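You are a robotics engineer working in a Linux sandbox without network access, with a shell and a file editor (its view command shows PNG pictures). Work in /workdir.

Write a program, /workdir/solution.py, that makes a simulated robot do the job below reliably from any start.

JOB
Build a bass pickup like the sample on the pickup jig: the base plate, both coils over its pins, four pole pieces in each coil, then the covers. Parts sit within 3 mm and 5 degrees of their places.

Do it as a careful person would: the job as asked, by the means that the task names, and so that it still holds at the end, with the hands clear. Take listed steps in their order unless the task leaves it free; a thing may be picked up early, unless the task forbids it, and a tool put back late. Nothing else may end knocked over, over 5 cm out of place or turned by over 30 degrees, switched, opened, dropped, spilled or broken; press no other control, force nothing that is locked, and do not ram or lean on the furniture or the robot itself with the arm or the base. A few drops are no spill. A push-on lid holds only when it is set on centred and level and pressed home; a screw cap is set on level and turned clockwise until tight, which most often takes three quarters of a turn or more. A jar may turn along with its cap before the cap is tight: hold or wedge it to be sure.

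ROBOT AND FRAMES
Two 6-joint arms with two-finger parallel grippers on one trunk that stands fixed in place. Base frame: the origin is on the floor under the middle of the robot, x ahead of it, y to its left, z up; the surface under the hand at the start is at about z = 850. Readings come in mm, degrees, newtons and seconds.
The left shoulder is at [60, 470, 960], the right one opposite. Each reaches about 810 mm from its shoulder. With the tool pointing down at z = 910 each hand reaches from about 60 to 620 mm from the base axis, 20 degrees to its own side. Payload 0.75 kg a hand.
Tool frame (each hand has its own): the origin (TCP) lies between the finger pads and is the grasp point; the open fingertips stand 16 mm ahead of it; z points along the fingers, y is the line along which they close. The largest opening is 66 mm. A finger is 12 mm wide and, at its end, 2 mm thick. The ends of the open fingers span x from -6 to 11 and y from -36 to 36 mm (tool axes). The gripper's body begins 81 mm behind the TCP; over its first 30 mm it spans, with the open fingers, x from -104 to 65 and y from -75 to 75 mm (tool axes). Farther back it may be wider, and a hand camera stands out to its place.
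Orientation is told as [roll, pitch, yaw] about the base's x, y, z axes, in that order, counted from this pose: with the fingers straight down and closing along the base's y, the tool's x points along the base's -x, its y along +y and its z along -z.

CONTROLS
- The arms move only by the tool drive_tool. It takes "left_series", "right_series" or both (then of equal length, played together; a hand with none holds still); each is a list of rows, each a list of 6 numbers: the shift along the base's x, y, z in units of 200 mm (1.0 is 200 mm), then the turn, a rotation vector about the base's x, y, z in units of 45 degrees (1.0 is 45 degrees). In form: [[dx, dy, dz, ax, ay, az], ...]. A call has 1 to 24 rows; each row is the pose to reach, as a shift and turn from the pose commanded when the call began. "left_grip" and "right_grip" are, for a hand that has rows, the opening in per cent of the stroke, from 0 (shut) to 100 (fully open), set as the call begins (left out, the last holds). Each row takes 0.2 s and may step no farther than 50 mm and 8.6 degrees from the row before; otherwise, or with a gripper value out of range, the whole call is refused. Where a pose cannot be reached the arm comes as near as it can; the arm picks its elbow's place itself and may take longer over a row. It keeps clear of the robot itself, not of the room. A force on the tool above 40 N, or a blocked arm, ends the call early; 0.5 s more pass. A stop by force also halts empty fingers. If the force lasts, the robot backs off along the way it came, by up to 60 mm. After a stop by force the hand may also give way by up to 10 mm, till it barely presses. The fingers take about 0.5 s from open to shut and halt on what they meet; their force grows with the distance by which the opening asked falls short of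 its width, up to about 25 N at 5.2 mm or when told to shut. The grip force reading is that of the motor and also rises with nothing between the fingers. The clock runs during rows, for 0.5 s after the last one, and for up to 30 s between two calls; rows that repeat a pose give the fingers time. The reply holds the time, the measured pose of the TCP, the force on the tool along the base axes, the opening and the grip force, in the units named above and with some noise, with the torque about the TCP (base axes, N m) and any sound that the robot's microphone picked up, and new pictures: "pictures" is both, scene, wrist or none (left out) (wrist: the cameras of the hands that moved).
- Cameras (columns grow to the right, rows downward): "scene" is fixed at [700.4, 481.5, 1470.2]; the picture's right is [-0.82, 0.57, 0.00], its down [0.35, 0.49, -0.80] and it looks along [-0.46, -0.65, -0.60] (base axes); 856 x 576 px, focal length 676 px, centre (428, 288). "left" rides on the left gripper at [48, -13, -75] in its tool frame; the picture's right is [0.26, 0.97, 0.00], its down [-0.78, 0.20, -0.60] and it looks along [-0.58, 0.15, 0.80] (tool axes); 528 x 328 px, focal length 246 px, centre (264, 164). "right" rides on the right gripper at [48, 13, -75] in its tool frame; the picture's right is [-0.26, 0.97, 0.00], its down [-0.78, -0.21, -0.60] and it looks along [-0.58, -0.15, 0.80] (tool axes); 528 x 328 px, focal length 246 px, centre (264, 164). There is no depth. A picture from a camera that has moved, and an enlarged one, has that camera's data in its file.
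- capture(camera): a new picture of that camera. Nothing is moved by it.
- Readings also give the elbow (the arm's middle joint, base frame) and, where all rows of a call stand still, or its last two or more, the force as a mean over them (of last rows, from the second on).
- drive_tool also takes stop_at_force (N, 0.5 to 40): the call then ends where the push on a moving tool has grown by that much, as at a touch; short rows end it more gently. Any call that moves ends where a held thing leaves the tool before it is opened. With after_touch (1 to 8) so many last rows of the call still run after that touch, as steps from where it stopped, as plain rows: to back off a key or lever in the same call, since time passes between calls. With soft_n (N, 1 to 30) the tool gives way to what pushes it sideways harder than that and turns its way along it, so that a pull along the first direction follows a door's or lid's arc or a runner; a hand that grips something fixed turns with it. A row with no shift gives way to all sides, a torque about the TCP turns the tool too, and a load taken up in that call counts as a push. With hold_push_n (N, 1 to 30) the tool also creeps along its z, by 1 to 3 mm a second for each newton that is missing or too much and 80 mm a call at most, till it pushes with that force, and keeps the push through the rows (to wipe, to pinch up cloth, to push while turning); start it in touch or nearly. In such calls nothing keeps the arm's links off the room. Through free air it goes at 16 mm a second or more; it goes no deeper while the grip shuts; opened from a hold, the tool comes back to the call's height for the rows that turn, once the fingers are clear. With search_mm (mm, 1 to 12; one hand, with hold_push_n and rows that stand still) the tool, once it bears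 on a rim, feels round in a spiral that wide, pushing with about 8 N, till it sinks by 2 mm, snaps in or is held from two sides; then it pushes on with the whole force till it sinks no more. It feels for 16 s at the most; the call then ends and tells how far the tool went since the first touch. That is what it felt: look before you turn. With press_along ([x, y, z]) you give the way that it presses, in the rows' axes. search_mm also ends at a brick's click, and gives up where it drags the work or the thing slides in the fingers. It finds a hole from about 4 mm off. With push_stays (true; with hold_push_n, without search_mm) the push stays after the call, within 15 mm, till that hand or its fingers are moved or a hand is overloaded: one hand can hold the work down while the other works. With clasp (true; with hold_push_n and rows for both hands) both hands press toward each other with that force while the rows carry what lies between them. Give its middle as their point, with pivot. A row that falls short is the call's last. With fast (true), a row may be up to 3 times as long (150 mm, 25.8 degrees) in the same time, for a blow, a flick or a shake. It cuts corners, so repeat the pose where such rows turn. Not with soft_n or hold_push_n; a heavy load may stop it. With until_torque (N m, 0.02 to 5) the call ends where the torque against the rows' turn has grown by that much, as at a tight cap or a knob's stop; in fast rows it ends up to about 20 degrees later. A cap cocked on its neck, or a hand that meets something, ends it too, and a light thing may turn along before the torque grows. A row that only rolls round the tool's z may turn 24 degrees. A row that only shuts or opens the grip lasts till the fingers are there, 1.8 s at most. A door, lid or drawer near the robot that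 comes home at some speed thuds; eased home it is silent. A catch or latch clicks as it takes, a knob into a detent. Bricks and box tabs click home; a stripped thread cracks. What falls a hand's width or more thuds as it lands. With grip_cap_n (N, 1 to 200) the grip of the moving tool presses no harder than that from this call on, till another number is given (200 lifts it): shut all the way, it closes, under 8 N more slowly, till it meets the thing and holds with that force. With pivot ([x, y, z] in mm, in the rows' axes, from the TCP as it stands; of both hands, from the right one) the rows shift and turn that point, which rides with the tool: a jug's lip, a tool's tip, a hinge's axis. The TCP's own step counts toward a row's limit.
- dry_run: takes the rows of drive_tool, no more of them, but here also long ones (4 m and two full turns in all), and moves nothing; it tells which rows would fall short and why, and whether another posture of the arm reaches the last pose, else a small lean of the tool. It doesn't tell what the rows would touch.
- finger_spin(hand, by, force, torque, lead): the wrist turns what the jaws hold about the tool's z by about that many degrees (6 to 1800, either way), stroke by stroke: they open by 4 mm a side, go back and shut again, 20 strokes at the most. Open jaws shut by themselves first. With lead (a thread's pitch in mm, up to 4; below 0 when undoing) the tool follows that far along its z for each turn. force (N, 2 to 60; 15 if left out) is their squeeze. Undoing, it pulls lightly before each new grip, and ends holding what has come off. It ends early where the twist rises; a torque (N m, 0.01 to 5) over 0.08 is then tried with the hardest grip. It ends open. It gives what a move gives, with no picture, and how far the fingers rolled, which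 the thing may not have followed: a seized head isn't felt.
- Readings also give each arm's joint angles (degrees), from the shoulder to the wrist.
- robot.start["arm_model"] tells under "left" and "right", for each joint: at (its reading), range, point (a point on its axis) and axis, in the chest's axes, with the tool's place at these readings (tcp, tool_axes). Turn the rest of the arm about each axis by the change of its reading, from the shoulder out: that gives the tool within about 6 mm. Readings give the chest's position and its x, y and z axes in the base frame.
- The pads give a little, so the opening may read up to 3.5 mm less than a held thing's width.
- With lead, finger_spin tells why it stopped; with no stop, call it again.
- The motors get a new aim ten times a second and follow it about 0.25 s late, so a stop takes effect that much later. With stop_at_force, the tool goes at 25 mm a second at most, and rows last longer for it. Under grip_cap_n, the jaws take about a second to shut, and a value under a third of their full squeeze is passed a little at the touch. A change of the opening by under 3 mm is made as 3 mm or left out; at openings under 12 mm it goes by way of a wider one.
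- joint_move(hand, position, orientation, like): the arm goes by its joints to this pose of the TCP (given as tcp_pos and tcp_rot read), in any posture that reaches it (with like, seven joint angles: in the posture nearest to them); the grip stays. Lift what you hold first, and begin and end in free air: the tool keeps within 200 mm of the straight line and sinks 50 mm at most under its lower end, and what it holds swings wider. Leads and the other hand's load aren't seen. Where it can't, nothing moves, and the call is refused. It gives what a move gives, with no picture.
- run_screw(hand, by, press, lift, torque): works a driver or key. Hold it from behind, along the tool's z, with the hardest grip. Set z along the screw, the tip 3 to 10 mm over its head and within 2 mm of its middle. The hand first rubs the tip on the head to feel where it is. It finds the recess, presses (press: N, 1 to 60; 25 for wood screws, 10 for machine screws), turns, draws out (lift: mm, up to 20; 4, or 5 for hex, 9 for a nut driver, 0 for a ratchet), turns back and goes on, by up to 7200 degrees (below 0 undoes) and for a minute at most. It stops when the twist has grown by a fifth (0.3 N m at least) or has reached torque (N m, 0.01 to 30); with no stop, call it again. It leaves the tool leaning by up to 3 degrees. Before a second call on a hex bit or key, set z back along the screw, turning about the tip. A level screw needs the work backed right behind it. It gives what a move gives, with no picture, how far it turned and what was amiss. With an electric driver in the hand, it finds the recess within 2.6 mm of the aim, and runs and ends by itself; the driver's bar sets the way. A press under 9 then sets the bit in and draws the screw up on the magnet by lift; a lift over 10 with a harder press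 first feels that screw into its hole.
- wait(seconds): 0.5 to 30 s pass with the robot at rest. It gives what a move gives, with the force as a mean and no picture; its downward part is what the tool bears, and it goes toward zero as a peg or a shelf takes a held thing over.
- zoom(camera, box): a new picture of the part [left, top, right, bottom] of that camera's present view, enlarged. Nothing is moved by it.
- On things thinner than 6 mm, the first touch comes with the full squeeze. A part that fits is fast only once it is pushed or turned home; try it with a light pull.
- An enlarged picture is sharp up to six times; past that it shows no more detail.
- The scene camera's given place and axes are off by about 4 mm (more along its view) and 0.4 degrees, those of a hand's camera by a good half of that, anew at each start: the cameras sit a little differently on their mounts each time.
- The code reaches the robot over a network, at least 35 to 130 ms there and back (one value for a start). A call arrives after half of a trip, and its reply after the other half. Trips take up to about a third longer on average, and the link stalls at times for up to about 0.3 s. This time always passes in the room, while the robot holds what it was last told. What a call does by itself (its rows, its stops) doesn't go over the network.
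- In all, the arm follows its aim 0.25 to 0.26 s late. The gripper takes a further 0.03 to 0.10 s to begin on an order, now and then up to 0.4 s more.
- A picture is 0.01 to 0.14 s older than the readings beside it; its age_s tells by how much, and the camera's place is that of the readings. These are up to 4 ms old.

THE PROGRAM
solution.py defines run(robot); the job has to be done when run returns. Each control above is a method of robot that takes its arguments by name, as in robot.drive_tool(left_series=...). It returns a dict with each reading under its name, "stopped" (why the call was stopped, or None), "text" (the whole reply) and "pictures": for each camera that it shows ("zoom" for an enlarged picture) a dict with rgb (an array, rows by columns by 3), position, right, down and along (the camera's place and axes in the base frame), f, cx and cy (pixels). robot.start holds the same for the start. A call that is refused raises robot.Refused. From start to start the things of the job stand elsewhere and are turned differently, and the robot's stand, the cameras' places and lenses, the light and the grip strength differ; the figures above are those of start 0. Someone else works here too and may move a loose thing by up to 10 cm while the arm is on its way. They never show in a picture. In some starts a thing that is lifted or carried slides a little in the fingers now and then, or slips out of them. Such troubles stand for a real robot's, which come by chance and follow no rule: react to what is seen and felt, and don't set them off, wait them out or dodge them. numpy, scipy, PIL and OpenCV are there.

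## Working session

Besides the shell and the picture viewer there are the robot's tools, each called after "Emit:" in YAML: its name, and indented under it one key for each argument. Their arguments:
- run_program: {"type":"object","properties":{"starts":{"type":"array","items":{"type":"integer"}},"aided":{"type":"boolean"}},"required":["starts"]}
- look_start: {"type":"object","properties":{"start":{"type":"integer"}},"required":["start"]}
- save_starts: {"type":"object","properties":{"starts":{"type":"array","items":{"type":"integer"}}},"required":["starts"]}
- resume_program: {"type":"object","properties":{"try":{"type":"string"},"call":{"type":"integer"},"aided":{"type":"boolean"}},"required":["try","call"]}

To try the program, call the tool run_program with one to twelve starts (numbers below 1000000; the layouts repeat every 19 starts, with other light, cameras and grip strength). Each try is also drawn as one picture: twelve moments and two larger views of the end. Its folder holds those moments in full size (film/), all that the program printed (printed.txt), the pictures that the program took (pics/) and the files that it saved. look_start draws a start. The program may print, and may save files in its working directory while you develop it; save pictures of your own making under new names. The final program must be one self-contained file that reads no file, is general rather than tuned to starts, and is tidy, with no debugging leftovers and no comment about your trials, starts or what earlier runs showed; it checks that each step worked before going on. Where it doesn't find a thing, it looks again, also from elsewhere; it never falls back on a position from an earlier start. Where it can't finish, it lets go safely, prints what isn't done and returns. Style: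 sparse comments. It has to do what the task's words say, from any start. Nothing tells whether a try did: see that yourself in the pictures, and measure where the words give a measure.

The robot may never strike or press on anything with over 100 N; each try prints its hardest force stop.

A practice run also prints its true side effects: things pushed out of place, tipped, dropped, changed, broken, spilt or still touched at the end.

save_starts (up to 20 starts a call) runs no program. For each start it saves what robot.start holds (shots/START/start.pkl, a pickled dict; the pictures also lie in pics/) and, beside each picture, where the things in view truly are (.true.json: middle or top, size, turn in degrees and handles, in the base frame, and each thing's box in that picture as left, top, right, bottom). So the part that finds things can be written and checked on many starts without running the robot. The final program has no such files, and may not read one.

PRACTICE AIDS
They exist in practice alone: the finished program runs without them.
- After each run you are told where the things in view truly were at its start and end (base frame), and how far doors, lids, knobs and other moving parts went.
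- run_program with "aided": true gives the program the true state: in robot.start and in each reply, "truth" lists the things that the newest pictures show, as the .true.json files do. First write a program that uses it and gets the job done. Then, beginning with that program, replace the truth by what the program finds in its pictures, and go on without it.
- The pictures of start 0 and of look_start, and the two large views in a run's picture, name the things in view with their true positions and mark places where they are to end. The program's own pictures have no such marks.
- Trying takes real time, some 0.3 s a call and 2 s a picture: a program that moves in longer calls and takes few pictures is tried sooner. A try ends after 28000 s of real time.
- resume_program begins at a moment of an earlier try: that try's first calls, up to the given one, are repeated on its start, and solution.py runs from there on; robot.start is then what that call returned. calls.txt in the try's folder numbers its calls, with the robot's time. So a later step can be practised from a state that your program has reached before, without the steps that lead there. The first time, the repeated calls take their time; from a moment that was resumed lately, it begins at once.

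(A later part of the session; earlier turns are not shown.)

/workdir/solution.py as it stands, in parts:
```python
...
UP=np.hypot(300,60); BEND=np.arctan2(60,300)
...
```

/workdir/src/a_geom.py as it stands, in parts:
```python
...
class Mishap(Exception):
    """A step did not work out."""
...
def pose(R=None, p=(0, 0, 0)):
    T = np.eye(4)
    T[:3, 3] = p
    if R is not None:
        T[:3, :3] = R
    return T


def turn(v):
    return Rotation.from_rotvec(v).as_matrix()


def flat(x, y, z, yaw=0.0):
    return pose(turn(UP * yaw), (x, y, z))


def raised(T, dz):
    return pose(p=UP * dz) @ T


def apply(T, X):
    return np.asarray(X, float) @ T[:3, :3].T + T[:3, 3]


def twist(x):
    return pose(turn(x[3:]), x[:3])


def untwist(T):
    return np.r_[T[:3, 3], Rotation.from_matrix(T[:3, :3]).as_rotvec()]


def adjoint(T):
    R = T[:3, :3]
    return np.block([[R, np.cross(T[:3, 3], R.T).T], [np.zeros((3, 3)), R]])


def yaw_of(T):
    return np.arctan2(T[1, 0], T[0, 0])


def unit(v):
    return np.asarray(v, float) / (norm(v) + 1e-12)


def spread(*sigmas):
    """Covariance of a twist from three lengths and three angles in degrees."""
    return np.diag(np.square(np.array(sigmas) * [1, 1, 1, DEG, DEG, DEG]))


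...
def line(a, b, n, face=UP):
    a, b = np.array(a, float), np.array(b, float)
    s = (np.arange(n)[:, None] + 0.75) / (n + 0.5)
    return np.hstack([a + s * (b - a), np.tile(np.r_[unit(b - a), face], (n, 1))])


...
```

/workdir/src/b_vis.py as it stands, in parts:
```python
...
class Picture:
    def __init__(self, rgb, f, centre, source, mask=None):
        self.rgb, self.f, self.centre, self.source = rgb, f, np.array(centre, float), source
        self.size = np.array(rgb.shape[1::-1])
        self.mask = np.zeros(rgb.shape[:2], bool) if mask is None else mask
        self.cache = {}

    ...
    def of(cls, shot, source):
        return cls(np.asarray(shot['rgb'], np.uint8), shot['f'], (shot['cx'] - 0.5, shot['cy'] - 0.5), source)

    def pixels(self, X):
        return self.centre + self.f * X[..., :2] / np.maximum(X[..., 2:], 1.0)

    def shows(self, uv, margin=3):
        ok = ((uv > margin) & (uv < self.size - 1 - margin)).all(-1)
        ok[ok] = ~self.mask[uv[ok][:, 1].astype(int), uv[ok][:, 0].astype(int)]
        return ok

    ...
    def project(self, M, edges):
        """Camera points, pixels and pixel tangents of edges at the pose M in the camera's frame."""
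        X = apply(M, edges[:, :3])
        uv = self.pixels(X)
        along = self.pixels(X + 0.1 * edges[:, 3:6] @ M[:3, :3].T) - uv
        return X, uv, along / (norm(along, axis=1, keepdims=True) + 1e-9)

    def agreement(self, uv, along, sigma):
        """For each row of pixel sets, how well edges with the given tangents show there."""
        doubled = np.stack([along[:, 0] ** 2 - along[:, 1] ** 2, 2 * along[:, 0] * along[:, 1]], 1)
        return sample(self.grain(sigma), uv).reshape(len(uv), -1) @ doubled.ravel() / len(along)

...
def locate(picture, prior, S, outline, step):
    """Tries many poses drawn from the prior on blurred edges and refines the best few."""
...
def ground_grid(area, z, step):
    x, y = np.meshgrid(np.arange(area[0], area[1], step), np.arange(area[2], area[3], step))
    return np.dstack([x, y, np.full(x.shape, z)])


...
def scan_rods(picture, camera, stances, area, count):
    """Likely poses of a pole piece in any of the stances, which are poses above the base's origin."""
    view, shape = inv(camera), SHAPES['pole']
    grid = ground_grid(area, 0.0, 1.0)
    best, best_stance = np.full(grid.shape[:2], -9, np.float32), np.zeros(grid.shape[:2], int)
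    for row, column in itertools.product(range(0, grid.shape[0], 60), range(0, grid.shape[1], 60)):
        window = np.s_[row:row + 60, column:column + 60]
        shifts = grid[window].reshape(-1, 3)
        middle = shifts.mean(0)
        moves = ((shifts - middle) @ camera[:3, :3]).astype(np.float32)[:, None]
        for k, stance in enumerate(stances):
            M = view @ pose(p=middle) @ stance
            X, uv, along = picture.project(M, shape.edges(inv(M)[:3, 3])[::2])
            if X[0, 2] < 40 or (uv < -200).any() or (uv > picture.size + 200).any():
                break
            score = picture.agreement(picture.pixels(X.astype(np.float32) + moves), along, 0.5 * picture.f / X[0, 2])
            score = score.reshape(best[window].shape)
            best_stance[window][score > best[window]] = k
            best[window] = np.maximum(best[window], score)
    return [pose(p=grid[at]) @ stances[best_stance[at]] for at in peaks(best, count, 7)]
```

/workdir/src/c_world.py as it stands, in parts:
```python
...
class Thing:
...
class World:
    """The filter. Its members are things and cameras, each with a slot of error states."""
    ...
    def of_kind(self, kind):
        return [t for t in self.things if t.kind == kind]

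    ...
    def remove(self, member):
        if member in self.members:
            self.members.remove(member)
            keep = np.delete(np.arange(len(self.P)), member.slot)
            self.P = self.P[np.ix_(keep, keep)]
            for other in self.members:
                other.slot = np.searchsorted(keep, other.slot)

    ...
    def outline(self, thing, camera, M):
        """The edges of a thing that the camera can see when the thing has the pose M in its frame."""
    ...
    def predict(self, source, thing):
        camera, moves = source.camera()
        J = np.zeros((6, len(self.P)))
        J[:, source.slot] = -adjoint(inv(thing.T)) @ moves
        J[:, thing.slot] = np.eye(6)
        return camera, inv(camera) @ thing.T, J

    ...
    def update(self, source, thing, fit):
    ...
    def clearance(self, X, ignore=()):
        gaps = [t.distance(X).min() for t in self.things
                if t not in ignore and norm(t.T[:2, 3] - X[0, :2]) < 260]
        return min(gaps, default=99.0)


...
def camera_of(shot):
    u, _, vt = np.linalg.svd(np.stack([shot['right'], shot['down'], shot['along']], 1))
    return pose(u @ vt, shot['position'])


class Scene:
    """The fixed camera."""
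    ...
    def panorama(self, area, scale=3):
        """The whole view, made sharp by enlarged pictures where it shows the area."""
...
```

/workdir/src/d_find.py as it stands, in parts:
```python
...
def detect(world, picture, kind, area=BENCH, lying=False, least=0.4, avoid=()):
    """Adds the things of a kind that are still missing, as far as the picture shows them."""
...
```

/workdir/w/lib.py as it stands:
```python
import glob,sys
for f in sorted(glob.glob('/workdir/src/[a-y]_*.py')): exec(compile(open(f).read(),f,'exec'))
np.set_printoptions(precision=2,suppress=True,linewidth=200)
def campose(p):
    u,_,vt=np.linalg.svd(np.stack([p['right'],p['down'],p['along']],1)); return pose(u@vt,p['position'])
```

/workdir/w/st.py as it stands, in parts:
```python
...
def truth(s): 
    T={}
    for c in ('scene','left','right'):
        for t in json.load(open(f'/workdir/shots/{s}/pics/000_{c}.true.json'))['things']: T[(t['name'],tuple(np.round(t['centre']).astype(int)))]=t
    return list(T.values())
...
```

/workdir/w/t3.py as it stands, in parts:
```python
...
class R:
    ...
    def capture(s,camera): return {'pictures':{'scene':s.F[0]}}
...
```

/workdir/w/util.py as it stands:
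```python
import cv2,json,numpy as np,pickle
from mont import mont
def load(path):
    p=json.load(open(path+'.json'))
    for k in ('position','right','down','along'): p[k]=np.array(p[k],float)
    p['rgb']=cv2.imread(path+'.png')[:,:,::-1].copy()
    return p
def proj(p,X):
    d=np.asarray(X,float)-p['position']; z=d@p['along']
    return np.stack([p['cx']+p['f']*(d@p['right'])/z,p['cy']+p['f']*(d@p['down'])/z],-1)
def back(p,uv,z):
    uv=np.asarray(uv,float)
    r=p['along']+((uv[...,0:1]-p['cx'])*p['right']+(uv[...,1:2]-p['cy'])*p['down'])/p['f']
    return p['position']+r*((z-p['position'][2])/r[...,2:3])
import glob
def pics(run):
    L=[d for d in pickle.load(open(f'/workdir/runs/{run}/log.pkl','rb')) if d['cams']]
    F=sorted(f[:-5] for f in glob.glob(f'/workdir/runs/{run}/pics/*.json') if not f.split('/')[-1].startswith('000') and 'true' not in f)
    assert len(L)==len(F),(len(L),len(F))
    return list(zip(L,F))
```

View /workdir/w/m0.png

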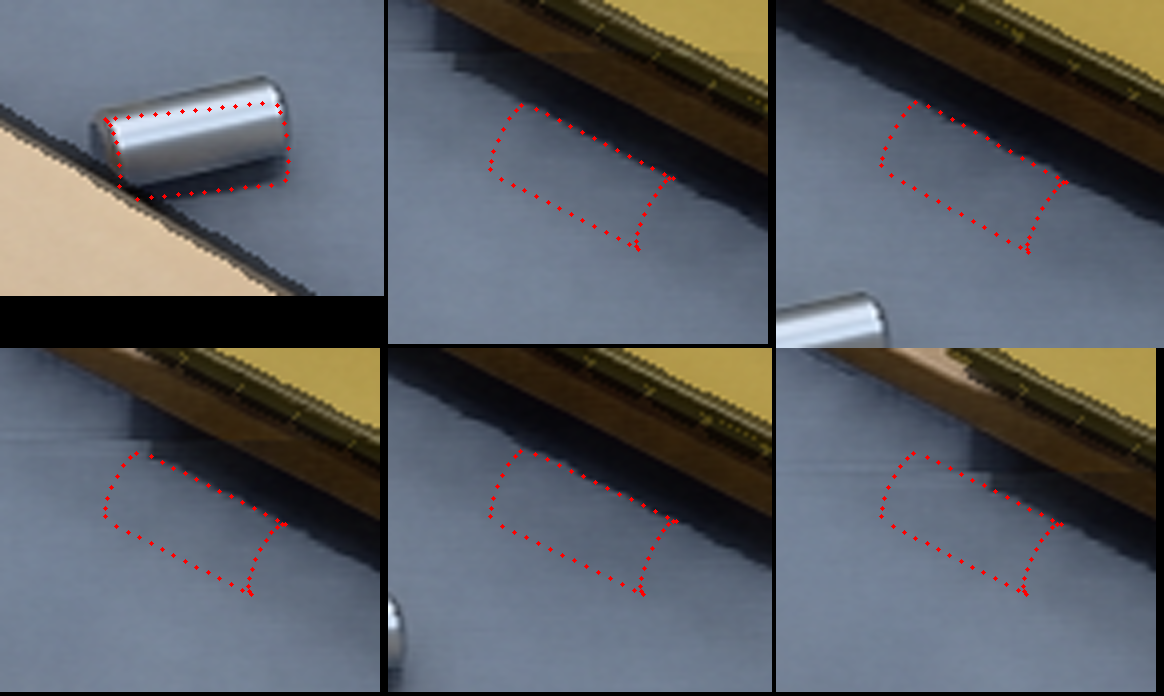

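```bash
cd /workdir/src; python3 - <<'E'
s=open('b_vis.py').read()
s=s.replace("""            X, uv, along = picture.project(M, shape.edges(inv(M)[:3, 3])[::2])
""","""            edges = shape.edges(inv(M)[:3, 3])
            flank = np.abs(edges[:, 5]) > 0.9
            X, uv, along = picture.project(M, edges)
""").replace("""            score = picture.agreement(picture.pixels(X.astype(np.float32) + moves), along, 0.5 * picture.f / X[0, 2])
            score = score.reshape(best[window].shape)
""","""            flanks, ends = (np.maximum(0, picture.agreement(picture.pixels(X[part].astype(np.float32) + moves),
                                                            along[part], 0.5 * picture.f / X[0, 2]))
                            for part in (np.flatnonzero(flank)[1::3], np.flatnonzero(~flank)[::2]))
            score = (np.sqrt(flanks) * ends).reshape(best[window].shape)
""")
s=s.replace("""        return self.centre + self.f * X[..., :2] / np.maximum(X[..., 2:], 1.0)""","""        return X[..., :2] * (self.f / np.maximum(X[..., 2:], 1.0)) + self.centre.astype(X.dtype)""")
s=s.replace("self.rgb, self.f, self.centre, self.source = rgb, f, np.array(centre, float), source","self.rgb, self.f, self.centre, self.source = rgb, float(f), np.array(centre, float), source")
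open('b_vis.py','w').write(s)
E
cat > e_arm.py <<'E'


# ---------------------------------------------------------------- arms
# The hand's frame has the tool's axes and its origin midway between the fingertips.

DOWN = np.diag([-1.0, 1.0, -1.0])
TIP = pose(p=(2.9, 0, 16.2))
UPPER_ARM, FOREARM, HAND = np.array([59.55, 0, 300]), 300.0, 199.7
REACH = 593.0
STROKE = 66.0
CARRY = TABLE + 62


def finger_section(width, back):
    """Inner and outer corners of the finger on the +y side, so far behind its tip."""
    xs, ys = (-5 - 0.341 * back, 5 + 0.194 * back), (width / 2 + 0.09 * back, width / 2 + 1.6 + 0.442 * back)
    return np.array([(x, y, -back) for x in xs for y in ys])


def finger_edges(width):
    rows = []
    for side in SIDES:
        (rear, _, front, outer), (rear_up, _, _, outer_up) = (finger_section(width, b) * [1, side, 1] for b in (0, 25))
        rows += [line(outer, outer_up, 20), line(front, rear, 10), line(rear, rear_up, 20)]
    return np.vstack(rows)


def hand_points(width):
    sections = [finger_section(width, back) for back in (0, 4, 9, 15, 24, 36, 50)]
    fingers = np.vstack(sections + [(s[:2] + s[2:]) / 2 for s in sections])
    body = [(x, y, -97) for x in np.linspace(-107, 62, 7) for y in (0, 38, 75)]
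    return np.vstack([np.vstack([fingers, body]) * [1, side, 1] for side in SIDES])


class Arm:
    def __init__(self, robot, world, side):
        self.robot, self.world, self.side = robot, world, side
        start = robot.start
        self.shoulder = np.add(start['chest position'], start['arm_model'][side]['point'][1])
        self.eye = inv(TIP) @ inv(self.tool_reading(start)) @ camera_of(start['pictures'][side])
        self.calibrated = False
        # Joint offsets, sag under weight, the hand's mounting, and what changes from place to place.
        self.errors = np.zeros(21)
        self.wander = spread(0.35, 0.35, 0.35, 0.15, 0.15, 0.15)
        cov = np.diag(np.square(np.r_[[1.8 * DEG] * 6, [0.6 * DEG] * 3, [0.7] * 3, [0.25 * DEG] * 3, [0] * 6]))
        cov[15:, 15:] = self.wander
        world.add(self, cov)
        # How far the command has to lead each joint, when it turns backward and forward.
        self.lead = np.array([[-0.16, -1.6, -0.9, -0.15, -0.22, -0.16], [0.15, -0.17, 0.0, 0.15, 0.2, 0.16]]) * DEG
        self.held, self.grasp = None, None
        self.q = self.joints(self.tool_reading(start))
        self.width = start[side + '_grip_width']

    def tool_reading(self, reply):
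        R = Rotation.from_euler('xyz', reply[self.side + '_tcp_rot'], degrees=True).as_matrix()
        return pose(R @ DOWN, reply[self.side + '_tcp_pos'])

    def chain(self, q):
        """The tool's pose, and a point and the direction of each joint's axis."""
        frames = list(itertools.accumulate(
            (turn(np.eye(3)[axis] * angle) for axis, angle in zip((2, 1, 1, 2, 1, 2), q)), np.matmul))
        elbow = self.shoulder + frames[1] @ UPPER_ARM
        wrist = elbow + frames[2][:, 2] * FOREARM
        axes = np.array([R[:, axis] for R, axis in zip(frames, (2, 1, 1, 2, 1, 2))])
        return pose(frames[5], wrist + frames[5][:, 2] * HAND), np.array([self.shoulder] * 2 + [elbow] + [wrist] * 3), axes

    def joints(self, tool):
        w = tool[:3, 3] - tool[:3, 2] * HAND - self.shoulder
        upper, span, bend = norm(UPPER_ARM), norm(w), np.arctan2(UPPER_ARM[0], UPPER_ARM[2])
        heading = np.arctan2(w[1], w[0])
        lift = np.arccos(np.clip((upper ** 2 + span ** 2 - FOREARM ** 2) / (2 * upper * span), -1, 1))
        shoulder = np.arctan2(norm(w[:2]), w[2]) - lift - bend
        elbow = np.arccos(np.clip((span ** 2 - upper ** 2 - FOREARM ** 2) / (2 * upper * FOREARM), -1, 1)) + bend
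        R = (turn(UP * heading) @ turn([0, shoulder + elbow, 0])).T @ tool[:3, :3]
        return np.array([heading, shoulder, elbow, np.arctan2(R[1, 2], R[0, 2]),
                         np.arccos(np.clip(R[2, 2], -1, 1)), np.arctan2(R[2, 1], -R[2, 0])])

    def loads(self, q):
        """Rough weight moments on shoulder, elbow and wrist, as a map from sag terms to joints."""
        tool, points, axes = self.chain(q)
        hand = (points[3] + tool[:3, 3]) / 2
        moments = np.zeros((6, 3))
        for k, (joint, centre) in enumerate(((1, (points[2] + points[3] + hand) / 3), (2, hand), (4, hand))):
            moments[joint, k] = np.cross(centre - points[joint], -UP) @ axes[joint] / (350 if k < 2 else 200)
        return moments

    def mounting(self):
        return TIP @ twist(self.errors[9:15] + self.errors[15:])

    @property
    def hand(self):
        return self.chain(self.q + self.errors[:6] + self.loads(self.q) @ self.errors[6:9])[0] @ self.mounting()

    def camera(self):
        loads = self.loads(self.q)
        tool, points, axes = self.chain(self.q + self.errors[:6] + loads @ self.errors[6:9])
        hand, swings = tool @ self.mounting(), np.hstack([np.cross(points, axes), axes]).T
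        return hand @ self.eye, np.hstack([swings, swings @ loads, adjoint(hand), adjoint(hand)])

    def nudge(self, step):
        self.errors += step

    def wrist(self, hand):
        return hand[:3, 3] - hand[:3, :3] @ (TIP[:3, 3] + UP * HAND) - self.shoulder

    def solve(self, hand):
        """The joint readings at which the hand truly has this pose."""
        q = self.joints(hand @ inv(self.mounting()))
        return q - self.errors[:6] - self.loads(q) @ self.errors[6:9]

    def reaches(self, hand):
        if not 200 < norm(self.wrist(hand)) < REACH:
            return False
        q = self.joints(hand @ inv(TIP)) / DEG
        return -95 < q[1] < 65 and q[2] < 165 and abs(q[3]) < 100 and 15 < q[4] < 120 and abs(q[5]) < 165

    def drawn_in(self, hand):
        w = self.wrist(hand)
        excess = norm(w[:2]) - np.sqrt(max((REACH + 2) ** 2 - w[2] ** 2, 0))
        return pose(p=np.r_[unit(w[:2]) * -max(excess, 0), 0]) @ hand

    def read(self, reply):
        q = self.joints(self.tool_reading(reply))
        change = untwist(inv(self.chain(self.q)[0]) @ self.chain(q)[0])
        kept = 0.985 * np.exp(-norm(change[:3]) / 150 - norm(change[3:]))
        self.q, self.width = q, reply[self.side + '_grip_width']
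        states, P = self.slot[15:], self.world.P
        self.errors[15:] *= kept
        P[states] *= kept
        P[:, states] *= kept
        P[np.ix_(states, states)] += (1 - kept ** 2) * self.wander
        return reply

    def move(self, hand):
        """One move, with each joint led by as much as its friction holds it back."""
        before, goal = self.q, self.solve(hand)
        way = np.clip((goal - before) / (0.05 * DEG), -1, 1)
        command = goal + self.lead.mean(0) + way * (self.lead[1] - self.lead[0]) / 2
        tool = self.chain(command)[0]
        like = np.insert(command / DEG * ([-1, 1, 1, -1, 1, -1] if self.side == 'left' else 1), 2, 0)
        try:
            reply = self.robot.joint_move(
                hand=self.side, position=tool[:3, 3].tolist(), like=like.tolist(),
                orientation=Rotation.from_matrix(tool[:3, :3] @ DOWN).as_euler('xyz', degrees=True).tolist())
        except self.robot.Refused as refusal:
            raise Mishap(f'the {self.side} arm cannot go there: {refusal}') from None
        self.read(reply)
        if np.abs(self.q - goal)[:3].max() < 0.5 * DEG:
            for j in np.flatnonzero((np.abs(self.q - before) > 0.3 * DEG) & (np.abs(goal - before) < 12 * DEG)):
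                if (self.q[j] - before[j]) * way[j] > 0:
                    self.lead[int(way[j] > 0), j] += (0.4 if j < 3 else 0.15) * (
                        command[j] - self.q[j] - self.lead[int(way[j] > 0), j])
        return reply

    def settle(self, hand, within=0.5, tries=3):
        for _ in range(tries):
            self.move(hand)
            miss = self.hand[:3, 3] - hand[:3, 3]
            if norm(miss[:2]) < within and abs(miss[2]) < 2.5 * within:
                break

    def rise(self, dz):
        """Straight up; the first move only takes up the play in the joints."""
        hand = self.hand
        self.move(raised(hand, 0.6))
        for height in ([12.0] if dz > 20 else []) + [dz]:
            self.move(self.drawn_in(raised(hand, height)))

    def lowest(self, hand):
        points = hand_points(self.width)
        if self.held:
            points = np.vstack([points, apply(inv(self.grasp), self.held.shape.corners)])
        return apply(hand, points)[:, 2].min()

    def travel(self, hand):
        """Up to a safe height, across to above the pose, and down to it."""
        if norm(hand[:2, 3] - self.hand[:2, 3]) > 15 or norm(untwist(inv(hand) @ self.hand)[3:]) > 12 * DEG:
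            if self.lowest(self.hand) < CARRY - 8:
                self.move(self.drawn_in(raised(self.hand, CARRY - self.lowest(self.hand))))
            above = self.drawn_in(raised(hand, max(0, CARRY - self.lowest(hand))))
            self.cross(above, min(self.lowest(above), self.lowest(self.hand)) - 6)
        self.move(self.drawn_in(hand))

    def cross(self, hand, floor, depth=0):
        halfway = self.chain((self.joints(self.hand @ inv(TIP)) + self.joints(hand @ inv(TIP))) / 2)[0] @ TIP
        if self.lowest(halfway) < floor and depth < 2:
            self.cross(self.drawn_in(raised(halfway, floor + 8 - self.lowest(halfway))), floor, depth + 1)
            self.cross(hand, floor, depth + 1)
        else:
            self.move(hand)

    def park(self, ahead=190.0, outward=0.0):
        hand = pose(DOWN, self.shoulder + [ahead, outward * np.sign(self.shoulder[1]), 110])
        if norm(hand[:3, 3] - self.hand[:3, 3]) > 40:
            self.travel(hand)

    def grip(self, width):
        orders = {self.side + '_series': [[0.0] * 6], self.side + '_grip': float(np.clip(100 * width / STROKE, 0, 100))}
        self.read(self.robot.drive_tool(**orders))
        return self.width

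    def look(self, points=None, margin=0.0):
        """A picture from the hand's camera, enlarged to the given points with a margin in mm."""
        self.read(self.robot.wait(seconds=0.5))
        shot = self.robot.start['pictures'][self.side]
        whole = Picture.of(shot, self)
        zoom = 1.0
        if points is not None:
            X = apply(inv(self.camera()[0]), points)
            uv, pad = whole.pixels(X), margin * whole.f / np.median(X[:, 2])
            low, high = np.maximum(uv.min(0) - pad, 0), np.minimum(uv.max(0) + pad, whole.size)
            zoom = min(5.0, *(whole.size / np.maximum(high - low, 1)))
        if zoom < 1.25:
            picture = Picture.of(self.robot.capture(camera=self.side)['pictures'][self.side], self)
        else:
            size = whole.size / zoom
            corner = np.clip((low + high - size) / 2, 0, whole.size - size)
            box = [int(v) for v in (*corner, *(corner + size))]
            picture = Picture.of(self.robot.zoom(camera=self.side, box=box)['pictures']['zoom'], self)
        if self.calibrated:
            picture.mask = self.finger_mask(picture)
        return picture

    def finger_mask(self, picture):
        mask = np.zeros(picture.mask.shape, np.uint8)
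        wedge = np.vstack([finger_section(self.width, back) for back in (0, 62)])
        root = np.array(list(itertools.product((-26, 17), (self.width / 2 + 6, self.width / 2 + 36), (-40, -66))))
        for side, solid in itertools.product(SIDES, (wedge, root)):
            uv = picture.pixels(apply(inv(self.eye), solid * [1, side, 1]))
            cv2.fillConvexPoly(mask, cv2.convexHull(np.int32(np.clip(uv, -2e4, 2e4).round())), 1)
        return cv2.dilate(mask, np.ones((2 * int(2 + picture.f / 300) + 1,) * 2, np.uint8)) > 0

    def find_fingers(self):
        """Measures where the camera sits on the hand, from the outline of the open fingers."""
        edges = finger_edges(self.grip(STROKE))
        picture = self.look(apply(self.hand, edges[:, :3]), 4)
        fit = locate(picture, inv(self.eye), spread(2.5, 2.5, 2.5, 0.25, 0.25, 0.25), lambda M: edges, 0.6)
        if fit.quality > 0.45:
            self.eye, self.calibrated = inv(fit.M), True
        return self.calibrated
E
cat > f_job.py <<'E'


# ---------------------------------------------------------------- grasps

# Width between the pads, and where the fingertips go in the thing's frame.
GRIPS = {'plate': (34.0, [(24, -17, 0.2), (34, -17, 0.2)]), 'coil': (24.0, [(0, 0, 5.0)]),
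         'cover': (30.0, [(0, 0, 6.5)]), 'pole': (8.0, [(0, 0, 11.5)])}
# How far a part goes over or into what takes it.
ENTRY = {'plate': 9.0, 'coil': 6.0, 'cover': 14.0, 'pole': 14.0}
HALF_TURN = [np.eye(4), flat(0, 0, 0, np.pi)]
ALL_ROUND = [flat(0, 0, 0, yaw) for yaw in np.arange(0, 2 * np.pi, np.pi / 12)]
UPSIDE_DOWN = pose(turn([np.pi, 0, 0]), 19 * UP)
SLIDE = spread(2.5, 0.1, 2.5, 0.3, 6, 0.3)


def grasps(kind, lying=False):
    """Poses of the hand in the thing's frame, each with its cost."""
    for (rank, point), lean in itertools.product(
            enumerate(GRIPS[kind][1]), (-48, -42, 42, 48) if lying else (0, -6, 6, -12, 12, -18, 18, -24, 24, -30, 30)):
        R = turn([0, lean * DEG, 0]) @ DOWN
        lift = 5 * abs(np.sin(lean * DEG)) if kind == 'plate' else 0.0
        for flip in HALF_TURN[:1 + (kind == 'plate')]:
            yield pose(p=np.add(point, UP * lift)) @ flip @ pose(R), abs(lean) / 6 + 0.7 * rank


def twins(kind, T):
    """The poses that are the same as T for a thing of this kind."""
    if kind != 'pole':
        return [T @ S for S in HALF_TURN]
    ends = [T, T @ UPSIDE_DOWN]
    if abs(T[2, 2]) < 0.7:
        level = unit(np.cross(UP, T[:3, 2]))
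        return [pose(np.stack([np.cross(s * level, E[:3, 2]), s * level, E[:3, 2]], 1), E[:3, 3]) for E in ends for s in SIDES]
    return [ends[int(T[2, 2] < 0)] @ S for S in ALL_ROUND]


class Goal:
    """Where a part has to go: on a parent thing, or on a free spot of the table."""

    def __init__(self, kind, local, parent=None):
        self.kind, self.local, self.parent = kind, local, parent

    @property
    def T(self):
        return self.local if self.parent is None else self.parent.T @ self.local

    def options(self):
        return [self.T @ S for S in (ALL_ROUND if self.kind == 'pole' and self.parent is None else HALF_TURN)]

    def miss(self, T):
        """Sideways and upward offset in mm and the angle in degrees of a pose from the goal."""
        x = min((untwist(inv(self.T @ S) @ T) for S in HALF_TURN), key=lambda x: norm(x[3:]))
        angle = np.arccos(np.clip(T[:3, 2] @ self.T[:3, 2], -1, 1)) if self.kind == 'pole' else norm(x[3:])
        return norm(x[:2]), x[2], angle / DEG


class Job:
    def __init__(self, robot):
        self.robot, self.world = robot, World()
        self.scene = Scene(robot, self.world)
        self.arms = [Arm(robot, self.world, side) for side in ('right', 'left')]
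        self.false_spots = []
        self.table = None

    # ------------------------------------------------------------ planning

    def strain(self, arm, hand, width, ignore):
        """The cost of having the hand at a pose; infinite if it cannot be there."""
        if not (arm.reaches(hand) and arm.reaches(raised(hand, 30))):
            return np.inf
        points = apply(hand, hand_points(width))
        gap = self.world.clearance(points, ignore)
        if gap < 0.5 or points[:, 2].min() < TABLE - 0.5 or points[-21:, 2].min() < TABLE + 8:
            return np.inf
        return 12 / (gap + 0.5) + 0.1 * abs(arm.joints(hand)[5]) + 3 * abs(hand[2, 1]) + max(0, norm(arm.wrist(hand)) - 570) / 15

    def best_stance(self, arm, options, grasp, width, ignore):
        return min((self.strain(arm, T @ grasp, width, ignore), k) for k, T in enumerate(options))

    def carriers(self, thing, goal):
        """What the fingers may come close to because the part rests on it."""
        under = [t for t in self.world.things if thing.kind == 'plate' and t.kind == 'rest']
        return [thing] + under + ([goal.parent] if thing.kind == 'pole' and goal else [])

    def plan(self, arm, thing, goal):
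        """The cheapest grasp with which this arm can take the thing to the goal."""
        width, best = GRIPS[thing.kind][0], (np.inf, None, None, None)
        sources, targets = twins(thing.kind, thing.T), goal.options()
        for grasp, cost in sorted(grasps(thing.kind, abs(thing.T[2, 2]) < 0.7), key=lambda g: g[1]):
            if cost > best[0]:
                break
            cost += self.best_stance(arm, targets, grasp, width + 5, self.carriers(thing, goal))[0]
            for play, penalty in ((12, 0), (6, 1.5)) if cost < best[0] else ():
                strain, k = self.best_stance(arm, sources, grasp, width + play, self.carriers(thing, None))
                if cost + strain + penalty < best[0]:
                    best = cost + strain + penalty, grasp, sources[k], width + play
        return best

    def free_spots(self, thing, arms):
        """Places on the table with room for the thing, best first for the given arms."""
        frame, low, high = self.table
        room = norm(thing.shape.size[:2]) / 2 + 12
        grid = apply(frame, ground_grid((low[0] + room, high[0] - room, low[1] + room, high[1] - room), 2, 8).reshape(-1, 3))
        gap = np.min([t.distance(grid) for t in self.world.things if t is not thing], axis=0)
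        cost = 150 / np.maximum(gap - room + 8, 1) + norm(grid - frame[:3, 3], axis=1) / 60
        for arm in arms:
            cost += np.maximum(0, norm((grid - arm.shoulder)[:, :2], axis=1) - 540) / 10
        for spot in self.false_spots:
            cost[norm((grid - spot)[:, :2], axis=1) < 20] = np.inf
        return [Goal(thing.kind, flat(*grid[k, :2], TABLE, yaw_of(frame)))
                for k in np.argsort(cost) if gap[k] > room and np.isfinite(cost[k])]

    def route(self, thing, goal):
        """The arm and goal of the next move: straight to the goal, or to where the other arm gets at it."""
        routes = [(self.plan(arm, thing, goal)[0], k, arm, goal) for k, arm in enumerate(self.arms)]
        if min(routes)[0] > 5.5:
            lying = abs(thing.T[2, 2]) < 0.7
            pairs = itertools.product(self.arms, repeat=2) if lying else itertools.permutations(self.arms)
            for first, second in pairs:
                for spot in self.free_spots(thing, (first, second))[:1]:
                    cost = 1 + self.plan(first, thing, spot)[0]
                    if np.isfinite(cost):
                        where, thing.T = thing.T, spot.T
                        cost += self.plan(second, thing, goal)[0]
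                        thing.T = where
                    routes.append((cost, len(routes), first, spot))
        return min(routes)

    # ------------------------------------------------------------ looking

    def survey(self, kinds, area=BENCH):
        for arm in self.arms:
            arm.park()
        picture = self.scene.panorama(area)
        for kind in kinds:
            detect(self.world, picture, kind, area, least=0.33 if kind in ('pole', 'sample') else 0.42, avoid=self.false_spots)
        return picture

    def viewpoint(self, arm, point, yaw, distance):
        """A pose of the hand whose camera has the point above the fingertips in its picture."""
        outward = unit(np.r_[(point - arm.shoulder)[:2], 0])
        for lean in range(0, 50, 5):
            R = turn(np.cross(outward, UP) * lean * DEG + 1e-9) @ turn(UP * yaw) @ DOWN
            hand = pose(R, point - R @ (arm.eye[:3, 3] + distance * unit([-0.36, -0.1 * np.sign(arm.eye[1, 3]), 1])))
            if arm.reaches(hand):
                return hand
        return None

    def landmarks(self, picture, skip=()):
        """Learns from the larger things in the picture; tells which were seen."""
        order = [t for kind in COUNTS for t in self.world.of_kind(kind) if kind not in ('pole', 'sample')]
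        return [t for t in order if t not in skip and norm(t.T[:3, 3] - picture.source.hand[:3, 3]) < 190
                and self.world.see(picture, t)]

    def calibrate(self, arm, landmark):
        toward = np.arctan2(*(landmark.T[:2, 3] - arm.shoulder[:2])[::-1])
        seen = 0
        for turned, distance, shift in ((0, 190, 0), (-80, 175, 30), (80, 175, -30), (20, 215, 50), (-30, 180, -50)):
            hand = self.viewpoint(arm, apply(landmark.T, [shift, 0, 12]), toward + turned * DEG, distance)
            if hand is not None and seen < 3:
                arm.travel(raised(hand, max(0, TABLE + 85 - arm.lowest(hand))))
                if arm.calibrated or arm.find_fingers():
                    picture = arm.look()
                    if self.world.see(picture, landmark, spread(3, 3, 0, 0, 0, 1)):
                        self.landmarks(picture, [landmark])
                        seen += 1
        if not seen:
            raise Mishap(f'the {arm.side} camera does not find the {landmark.kind}')

    def inspect(self, arm, thing, slack, margin):
        points = apply(thing.T, thing.shape.corners)
        return self.world.see(arm.look(points, margin), thing, slack)

    def in_hand(self, arm, picture):
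        """Measures how the thing sits in the fingers, and masks it in the picture."""
        thing = arm.held
        frame = adjoint(pose(arm.grasp[:3, :3], thing.shape.size * UP * 0 + arm.grasp[:3, 3]))
        tight = spread(0.4, 0.25, 0.4, 0.5, 1.0, 0.5)
        M = inv(arm.eye) @ inv(arm.grasp)
        fits = [locate(picture, M, frame @ S @ frame.T, lambda at: self.world.outline(thing, None, at), 0.5)
                for S in (tight, tight + SLIDE)]
        fit = fits[int(fits[1].quality > fits[0].quality + 0.04)]
        if fit.quality < 0.2:
            raise Mishap(f'the {thing.kind} is not to be seen in the fingers')
        arm.grasp = inv(arm.eye @ fit.M)
        if thing.kind == 'pole':
            arm.grasp = flat(0, 0, 0, np.pi / 2 - np.arctan2(arm.grasp[1, 1], arm.grasp[0, 1])) @ arm.grasp
        mask = picture.mask.astype(np.uint8)
        for low, high in zip(thing.shape.low, thing.shape.high):
            box = np.array(list(itertools.product(*zip(low - 0.4, high + 0.4))))
            cv2.fillConvexPoly(mask, cv2.convexHull(np.int32(picture.pixels(apply(fit.M, box)).round())), 1)
        return Picture(picture.rgb, picture.f, picture.centre, arm, mask > 0)

    # ------------------------------------------------------------ handling

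    def check_hold(self, arm):
        if abs(arm.width - GRIPS[arm.held.kind][0] + 1) > 3:
            kind, arm.held = arm.held.kind, None
            raise Mishap(f'the {kind} is not in the fingers')

    def pick(self, arm, thing, goal):
        _, grasp, source, opening = self.plan(arm, thing, goal)
        local = inv(thing.T) @ source
        depth = apply(source, thing.shape.corners)[:, 2].max() - (source @ grasp)[2, 3]
        slack = spread(6, 6, 0, 0, 0, 8)
        for height, margin in ((36, 22), (9, 7)):
            arm.travel(raised(thing.T @ local @ grasp, depth + height))
            if abs(arm.width - opening) > 2:
                arm.grip(opening)
            if not self.inspect(arm, thing, slack, margin):
                self.world.remove(thing)
                raise Mishap(f'the {thing.kind} is not where it was')
        arm.settle(raised(thing.T @ local @ grasp, depth + 2), 0.8, 2)
        arm.settle(thing.T @ local @ grasp, 0.7, 2)
        arm.grip(0)
        arm.held, arm.grasp = thing, inv(thing.T @ local) @ arm.hand
        arm.grasp[1, 3] = grasp[1, 3]
        self.world.remove(thing)
        self.check_hold(arm)
        arm.rise(26)
        self.check_hold(arm)

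    def aim(self, arm, goal):
        width = GRIPS[goal.kind][0] + 5
        strain, k = self.best_stance(arm, goal.options(), arm.grasp, width, self.carriers(arm.held, goal))
        if not np.isfinite(strain):
            raise Mishap(f'the {goal.kind} cannot be set down the way it is held')
        return inv(goal.T) @ goal.options()[k]

    def sight(self, arm, goal):
        """One picture of the held part and of what it goes on."""
        self.check_hold(arm)
        thing = arm.held
        points = np.vstack([apply(arm.hand @ inv(arm.grasp), thing.shape.corners)]
                           + ([apply(goal.parent.T, goal.parent.shape.corners)] if goal.parent else []))
        picture = self.in_hand(arm, arm.look(points if goal.parent or thing.kind == 'pole' else None, 6))
        return self.landmarks(picture)

    def place(self, arm, goal):
        thing, local = arm.held, self.aim(arm, goal)
        entry = ENTRY[goal.kind] if goal.parent else 0.0

        def hand_at(height):
            return raised(goal.T @ local @ arm.grasp, height)

        arm.travel(hand_at(entry + 16))
        self.sight(arm, goal)
        seat = max(0.0, entry - inv(arm.grasp @ inv(arm.grasp))[2, 3] * 0 - arm.grasp[2, 3] + 1.5) if goal.kind == 'pole' else 0.0
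        for _ in range(4):
            arm.move(hand_at(entry + 7))
            arm.settle(hand_at(entry + 3.5), 0.5, 2)
            if goal.parent:
                self.sight(arm, goal)
                if norm((hand_at(0) - arm.hand)[:2, 3]) > 0.45:
                    arm.settle(hand_at(entry + 2), 0.4, 4)
                arm.move(hand_at(max(seat, entry - 3)))
            arm.move(hand_at(seat - 1.5))
            self.check_hold(arm)
            if arm.hand[2, 3] - hand_at(seat)[2, 3] < 2.5:
                break
            arm.rise(hand_at(entry + 10)[2, 3] - arm.hand[2, 3])
            self.sight(arm, goal)
        else:
            raise Mishap(f'the {goal.kind} does not go home')
        arm.move(raised(arm.hand, -0.3))
        arm.grip(GRIPS[goal.kind][0] + 7)
        arm.held, thing.T = None, goal.T @ local
        self.world.add(thing, RESTING + (spread(0.4, 0.4, 0, 0, 0, 0.4) if goal.parent else spread(1, 1, 0, 0, 0, 2)))
        arm.rise(24)
        if not self.inspect(arm, thing, spread(1, 1, 3, 3, 3, 1), 8):
            self.world.remove(thing)
            raise Mishap(f'the {goal.kind} is not where it was put')
        aside, above, angle = goal.miss(thing.T)
        thing.placed = goal.parent is not None and aside < 1.8 and abs(above) < 1.8 and angle < 3.5
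        return thing

    def fill(self, goal):
        for _ in range(8):
            try:
                loose = [t for t in self.world.of_kind(goal.kind) if not t.placed]
                if not loose:
                    self.survey([goal.kind])
                    continue
                thing = min(loose, key=lambda t: norm(t.T[:3, 3] - goal.T[:3, 3]))
                cost, _, arm, stop = self.route(thing, goal)
                if not np.isfinite(cost):
                    raise Mishap(f'the {goal.kind} is out of reach')
                for other in self.arms:
                    if other is not arm:
                        other.park()
                self.pick(arm, thing, stop)
                if self.place(arm, stop).placed:
                    return thing
            except Mishap as mishap:
                print('Trying again:', mishap)
                for arm in self.arms:
                    if arm.held:
                        raise
        raise Mishap(f'gave up on a {goal.kind}')

    def build(self):
        world = self.world
        self.survey(COUNTS)
        jig, = world.of_kind('jig')
        frame = flat(*jig.T[:2, 3], TABLE, yaw_of(jig.T))
        corners = np.vstack([apply(inv(frame) @ t.T, t.shape.corners) for t in world.things])
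        self.table = frame, corners.min(0) - 8, corners.max(0) + 8
        right, left = self.arms
        self.calibrate(left, (world.of_kind('plate') + world.of_kind('holder'))[0])
        left.park()
        self.calibrate(right, jig)
        plate = self.fill(Goal('plate', flat(0, 0, 20), jig))
        coils = [self.fill(Goal('coil', flat(30 * s, -17 * s, 3), plate)) for s in SIDES]
        for coil, x in itertools.product(coils, BORES):
            self.fill(Goal('pole', flat(x, 0, 0), coil))
        for coil in coils:
            self.fill(Goal('cover', np.eye(4), coil))
        for arm in self.arms:
            arm.park()


def run(robot):
    try:
        Job(robot).build()
    except Mishap as mishap:
        print('Not finished:', mishap)
E
cat > z_dbg.py <<'E'


# ======== development logging (not part of the final program)
import pickle, time, traceback
np.set_printoptions(precision=2, suppress=True, linewidth=220)
_plain_run = run
_S = dict(n=0, t=0.0, log=[], lines=[], pic=None, truth=None)
def P(*a):
    _S['lines'].append('[%d %.0fs] ' % (_S['n'], _S['t']) + ' '.join(str(x) for x in a))
class _Spy:
    def __init__(s, robot):
        s._r = robot; s.start = robot.start; s.Refused = robot.Refused
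        _S['log'].append(('start', {}, s._strip(robot.start)))
    def _strip(s, r):
        d = {k: v for k, v in r.items() if k not in ('pictures', 'text')}
        d['cams'] = {k: {a: b for a, b in v.items() if a != 'rgb'} for k, v in (r.get('pictures') or {}).items()}
        return d
    def __getattr__(s, name):
        def call(**kw):
            try: r = getattr(s._r, name)(**kw)
            except s.Refused as e:
                _S['log'].append((name, kw, dict(refused=str(e)))); P('REFUSED', name, kw, e); raise
            _S['n'] += 1; _S['t'] = r.get('t', _S['t']) or _S['t']
            _S['log'].append((name, kw, s._strip(r)))
            if r.get('stopped'): P('STOPPED', name, r['stopped'])
            for l in r.get('text', '').split('\n'):
                if 'sound' in l.lower() or 'heard' in l.lower(): P('SOUND', l)
            if r.get('truth'): _S['truth'] = r['truth']
            return r
        return call
def _wrap(cls, name, before=None, after=None):
    f = getattr(cls, name) if isinstance(cls, type) else cls[name]
    def g(*a, **k):
        if before: before(*a, **k)
        r = f(*a, **k)
        if after: after(r, *a, **k)
        return r
    if isinstance(cls, type): setattr(cls, name, g)
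    else: cls[name] = g
def _fmt(T): return '%s yaw %.1f tilt %.1f' % (T[:3, 3].round(1), yaw_of(T) / DEG, np.arccos(min(1, abs(T[2, 2]))) / DEG)
def _flush():
    if _S['pic'] is not None and _S.get('draw', True): cv2.imwrite('v%04d.jpg' % _S['pic'][0], _S['pic'][1], [1, 88])
    _S['pic'] = None
def _newpic(p, *a, **k):
    _flush(); im = p.rgb[:, :, ::-1].copy(); k = 2 if im.shape[1] < 1000 else 1
    edge = cv2.morphologyEx(p.mask.astype(np.uint8), cv2.MORPH_GRADIENT, np.ones((2, 2), np.uint8)) > 0; im[edge] = (255, 128, 0)
    _S['pic'] = [_S['n'], cv2.resize(im, None, fx=k, fy=k, interpolation=cv2.INTER_CUBIC), p, k]
def _overlay(fit, picture, prior, S, outline, step):
    _S['fit'] = fit
    if _S['pic'] is None or picture.f != _S['pic'][2].f or fit.H is None: return
    n, im, p, k = _S['pic']
    if k == 1 and fit.quality < 0.3: return
    _, uv, _ = p.project(fit.M, outline(fit.M))
    for u in uv[picture.shows(uv)]:
        cv2.circle(im, tuple(int(v) for v in ((u + .5) * k - .5) * 16), 20, (0, 255, 0) if fit.quality > 0.3 else (0, 0, 255), -1, cv2.LINE_AA, 4)
_wrap(Arm, 'look', after=_newpic); _wrap(Scene, 'panorama', after=_newpic); _wrap(globals(), 'locate', after=_overlay)
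def _matched(fit, w, picture, thing, slack=0.0):
    if fit.seen:
        c, M, J = w.predict(picture.source, thing); x = untwist(inv(M) @ fit.M)
        P('   match', thing.kind + ('+' if np.any(slack) else ''), 'q %.2f n %d chi %.0f' % (fit.quality, fit.seen, fit.surprise), x[:3].round(1), (x[3:] / DEG).round(1))
_wrap(World, 'match', after=_matched)
_wrap(Arm, 'find_fingers', after=lambda r, a: P('fingers', a.side, r, 'q %.2f' % _S['fit'].quality, a.eye[:3, 3]))
_wrap(Arm, 'move', after=lambda r, a, h: P('      move', a.side[0], h[:3, 3].round(1), 'miss', (a.hand - h)[:3, 3].round(1), 'F', r[a.side + '_force'], 'w', a.width))
_wrap(Arm, 'grip', after=lambda r, a, w: P('    grip', a.side[0], w, '->', r))
def _errs(a): e = a.errors; return '%s off %s sag %s mount %s %s' % (a.side, e[:6] / DEG, e[6:9] / DEG, e[9:12], e[12:15] / DEG)
_wrap(Job, 'calibrate', after=lambda r, j, a, l: P('calibrated', _errs(a)))
_wrap(Job, 'survey', after=lambda r, j, *a, **k: [P('known', t.kind, _fmt(t.T), '%.2f' % getattr(t, 'merit', 0)) for t in j.world.things if not t.placed])
_wrap(Job, 'route', after=lambda r, j, t, g: P('ROUTE', t.kind, _fmt(t.T), 'cost %.1f' % r[0], r[2].side, 'goal' if r[3] is g else 'spot', r[3].T[:3, 3].round(0)))
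_wrap(Job, 'pick', after=lambda r, j, a, t, g: P('picked', _fmt(a.grasp)))
_wrap(Job, 'in_hand', before=lambda j, a, p: _S.update(g=a.grasp), after=lambda r, j, a, p: P('   in hand q %.2f' % _S['fit'].quality, _fmt(a.grasp), 'change', (a.grasp - _S['g'])[:3, 3].round(1)))
_wrap(Job, 'place', after=lambda t, j, a, g: P('PLACED' if t.placed else 'SET DOWN', t.kind, np.round(g.miss(t.T), 2)))
_wrap(Job, '__init__', after=lambda r, j, *a: _S.update(job=j))
_wrap(Mishap, '__init__', before=lambda m, *a: P('MISHAP', *a))
def run(robot):
    t0 = time.process_time()
    try: _plain_run(_Spy(robot))
    except Exception: P(traceback.format_exc()); print(traceback.format_exc()[-600:])
    for a in _S['job'].arms: P('end', _errs(a))
    P('cpu %.0f' % (time.process_time() - t0)); _flush()
    open('trace.txt', 'w').write('\n'.join(_S['lines']) + '\n'); pickle.dump(_S['log'], open('log.pkl', 'wb'))
E
cat > ../w/build.sh <<'E'
#!/bin/sh
cd /workdir/src
if [ "$1" = final ]; then cat [a-y]_*.py > ../solution.py; else cat [a-z]_*.py > ../solution.py; fi
python3 -c "import ast;ast.parse(open('/workdir/solution.py').read())" && wc -l ../solution.py
E
chmod +x ../w/build.sh; ../w/build.sh
cd ../w; cat > t6.py <<'E'
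from lib import *
from st import truth
import pickle,time
NM={'base plate':'plate','pickup coil':'coil','pickup cover':'cover','pole piece holder':'holder','sample pickup':'sample','pole piece':'pole','plate rest':'rest'}
class R: pass
for s in map(int,sys.argv[1:]):
    r=R(); r.start=pickle.load(open(f'../shots/{s}/start.pkl','rb')); j=Job(r); w=j.world; t0=time.time()
    for t in truth(s):
        if t['name'] not in NM: continue
        k=NM[t['name']]; c=t['centre']; T=flat(c[0],c[1],863 if k=='plate' else 858 if k=='pole' and c[2]>862 else 850,t['yaw']*DEG)
        if k=='pole' and c[2]<856: T=flat(c[0],c[1],854,135*DEG)@pose(turn([0,np.pi/2,0]))@pose(p=-9.5*UP)
        w.add(Thing(k,T),RESTING)
        if k=='sample': jig=w.add(Thing('jig',flat(c[0]-128,c[1],850,np.pi/2)),RESTING)
    frame=flat(*jig.T[:2,3],TABLE,yaw_of(jig.T)); corners=np.vstack([apply(inv(frame)@t.T,t.shape.corners) for t in w.things]); j.table=frame,corners.min(0)-8,corners.max(0)+8
    o=[]
    def fill(goal):
        for _ in range(3):
            th=min([t for t in w.of_kind(goal.kind) if not t.placed],key=lambda t:norm(t.T[:3,3]-goal.T[:3,3]))
            c,_,arm,stop=j.route(th,goal)
            if not np.isfinite(c): o.append('FAIL %s %s'%(th.kind,th.T[:3,3])); break
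            g=j.plan(arm,th,stop); o.append('%s%d/%.0f%s%s'%(arm.side[0],round(np.arccos(-g[1][2,2])/DEG),g[0],'t' if g[3]<GRIPS[th.kind][0]+7 else '','' if stop is goal else '>(%d,%d)'%tuple(stop.T[:2,3])))
            th.T=stop.T
            if stop is goal: break
        th.T=goal.T; th.placed=True; return th
    plate=fill(Goal('plate',flat(0,0,20),jig)); o.append('|')
    coils=[fill(Goal('coil',flat(30*s_,-17*s_,3),plate)) for s_ in SIDES]; o.append('|')
    for coil,x in itertools.product(coils,BORES): fill(Goal('pole',flat(x,0,0),coil))
    o.append('|')
    for coil in coils: fill(Goal('cover',np.eye(4),coil))
    print(s,'%.0fs'%(time.time()-t0),*o)
E
export OMP_NUM_THREADS=1 OPENBLAS_NUM_THREADS=1; python3 t6.py 0 1 2 3 4 5 6 7 8 9 > o1.txt 2>&1 & python3 t6.py 10 11 12 13 14 15 16 17 18; wait; cat o1.txt
```

```text
1309 ../solution.py
10 8s r0/2 | r0/8t r0/3 | r0/3 r0/6 r0/4 l0/5>(252,-30) r0/3 r6/3 l0/1>(252,-30) r0/3 l0/1>(252,-30) r0/3 l0/0>(252,-30) r0/3 | r0/3 r0/2
11 6s l6/3 | r0/3 r0/3 | l6/5 l6/6 l0/4 l0/4 l18/5 l0/1>(232,-40) r0/3 l12/5 l12/5 | r0/2 r0/2
12 14s r12/4 | r0/3 r0/3 | l0/3>(264,8) r0/2 l0/3>(264,8) r0/4 l0/2>(264,8) r0/4 l12/6 l0/1>(264,8) r0/2 l0/1>(264,8) r0/4 l0/1>(264,8) r0/4 l0/1>(264,8) r0/4 | r0/2 r0/2
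13 5s r0/2 | r0/3 r0/3 | r0/3 r6/6 r6/5 r0/4 r0/3 l0/1>(303,-11) r0/4 r12/5 l0/1>(303,-11) r0/4 | r0/3 r0/2
14 11s r0/3 | r0/3 r0/3 | r12/7 r24/10 l0/2>(299,-15) r0/4 FAIL pole [518.  83. 850.] l0/1>(299,-15) r0/2 l0/1>(299,-15) r0/4 l0/1>(299,-15) r0/4 l0/1>(299,-15) r0/4 | r0/2 r0/2
15 10s r0/3 | r0/3 r0/3 | r18/8 r24/11 l0/1>(302,-14) r0/4 r6/6 r18/5 l0/1>(302,-14) r0/4 l0/1>(302,-14) r0/4 l0/1>(302,-14) r0/4 | r0/2 r0/2
16 9s r0/2 | r0/3 r0/3 | r12/6 r18/9 r12/6 r0/4 l12/3>(353,-11) r0/2 l0/2>(353,-11) r0/4 l18/5>(353,-11) r0/4 l6/2>(353,-11) r0/4 | r0/2 r0/2
17 9s r0/2 | r0/3 r0/3 | r6/5 r12/8 r12/6 r0/3 l24/14>(283,21) r0/2 l0/1>(283,21) r0/4 l0/1>(283,21) r0/4 l0/1>(283,21) r0/4 | r0/3 r0/2
18 14s l18/5 | r0/3 r0/2 | l0/2>(252,30) r0/1 l6/4>(252,30) r0/3 l0/1>(252,30) r0/3 l12/10 l0/1>(252,30) r0/1 l0/1>(252,30) r0/3 l0/1>(252,30) r0/3 l0/1>(252,30) r0/3 | r0/2 r0/2
0 7s r0/2 | r0/3 r0/3 | r0/3 r6/6 r0/4 l0/1>(290,-17) r0/4 l0/1>(290,-17) r0/2 l6/2>(290,-17) r0/4 l0/1>(290,-17) r0/4 l0/1>(290,-17) r0/4 | r0/2 r0/2
1 8s r12/4 | r0/3 r0/3 | r24/9 r30/13 l24/7>(350,13) r0/4 l0/1>(350,13) r0/4 l0/1>(350,13) r0/2 l0/1>(350,13) r0/4 l0/1>(350,13) r0/4 l0/1>(350,13) r0/4 | r0/3 r0/2
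2 13s r12/4 | r0/3 r0/3 | l0/2>(244,-33) r0/1 l6/4>(244,-33) r0/3 l0/1>(244,-33) r0/3 l0/1>(244,-33) r0/3 l0/1>(244,-33) r0/1 l0/1>(244,-33) r0/3 l0/1>(244,-33) r0/3 l0/1>(244,-33) r0/3 | r0/2 r0/2
3 7s r0/2 | r0/5 r0/3 | r0/4 r6/7 r12/6 r0/4 r0/2 r24/7 l12/8>(259,-91) r0/4 l12/3>(259,-91) r0/4 | r0/2 r0/2
4 9s r0/2 | r0/3 r0/3 | r12/6 r18/9 FAIL pole [444.72  18.28 854.  ] r0/4 l0/1>(310,3) r0/2 l0/1>(310,3) r0/4 l0/1>(310,3) r0/4 l0/1>(310,3) r0/4 | r0/15t r0/2
5 7s r0/2 | r0/3 r0/3 | r0/3 r6/6 r0/4 r0/3 r12/4 l0/1>(250,-31) r0/4 l0/1>(250,-31) r0/4 l0/1>(250,-31) r0/4 | r0/3 r0/2
6 15s r30/7 | r0/3 r0/3 | l12/5>(344,24) r0/2 l18/7>(344,24) r0/5 l12/6>(344,24) r6/5 l0/1>(344,24) r6/5 l12/15t>(344,24) r0/2 l0/1>(344,24) r0/4 l0/1>(344,24) r0/4 l0/1>(344,24) r0/4 | r0/4 r0/2
7 11s r0/2 | r0/3 r0/3 | r6/5 r12/8 l0/3>(260,-43) r0/4 l0/1>(260,-43) r0/4 l0/1>(260,-43) r0/2 l0/1>(260,-43) r0/4 l0/1>(260,-43) r0/4 l0/1>(260,-43) r0/4 | r0/2 r0/2
8 10s l24/6 | r12/8 r0/3 | l6/4>(352,-12) r6/3 l24/10 l18/10 l18/7 l0/2>(352,-12) r0/2 l0/2>(352,-12) r0/3 l0/1>(352,-12) r0/3 l0/1>(352,-12) r0/3 | r12/5 r12/5
9 7s l12/4 | r0/3 r0/2 | l18/7 l12/8 l12/6 l6/8 l24/7 l24/7 l18/7 l18/6 | r0/3 r0/2
```

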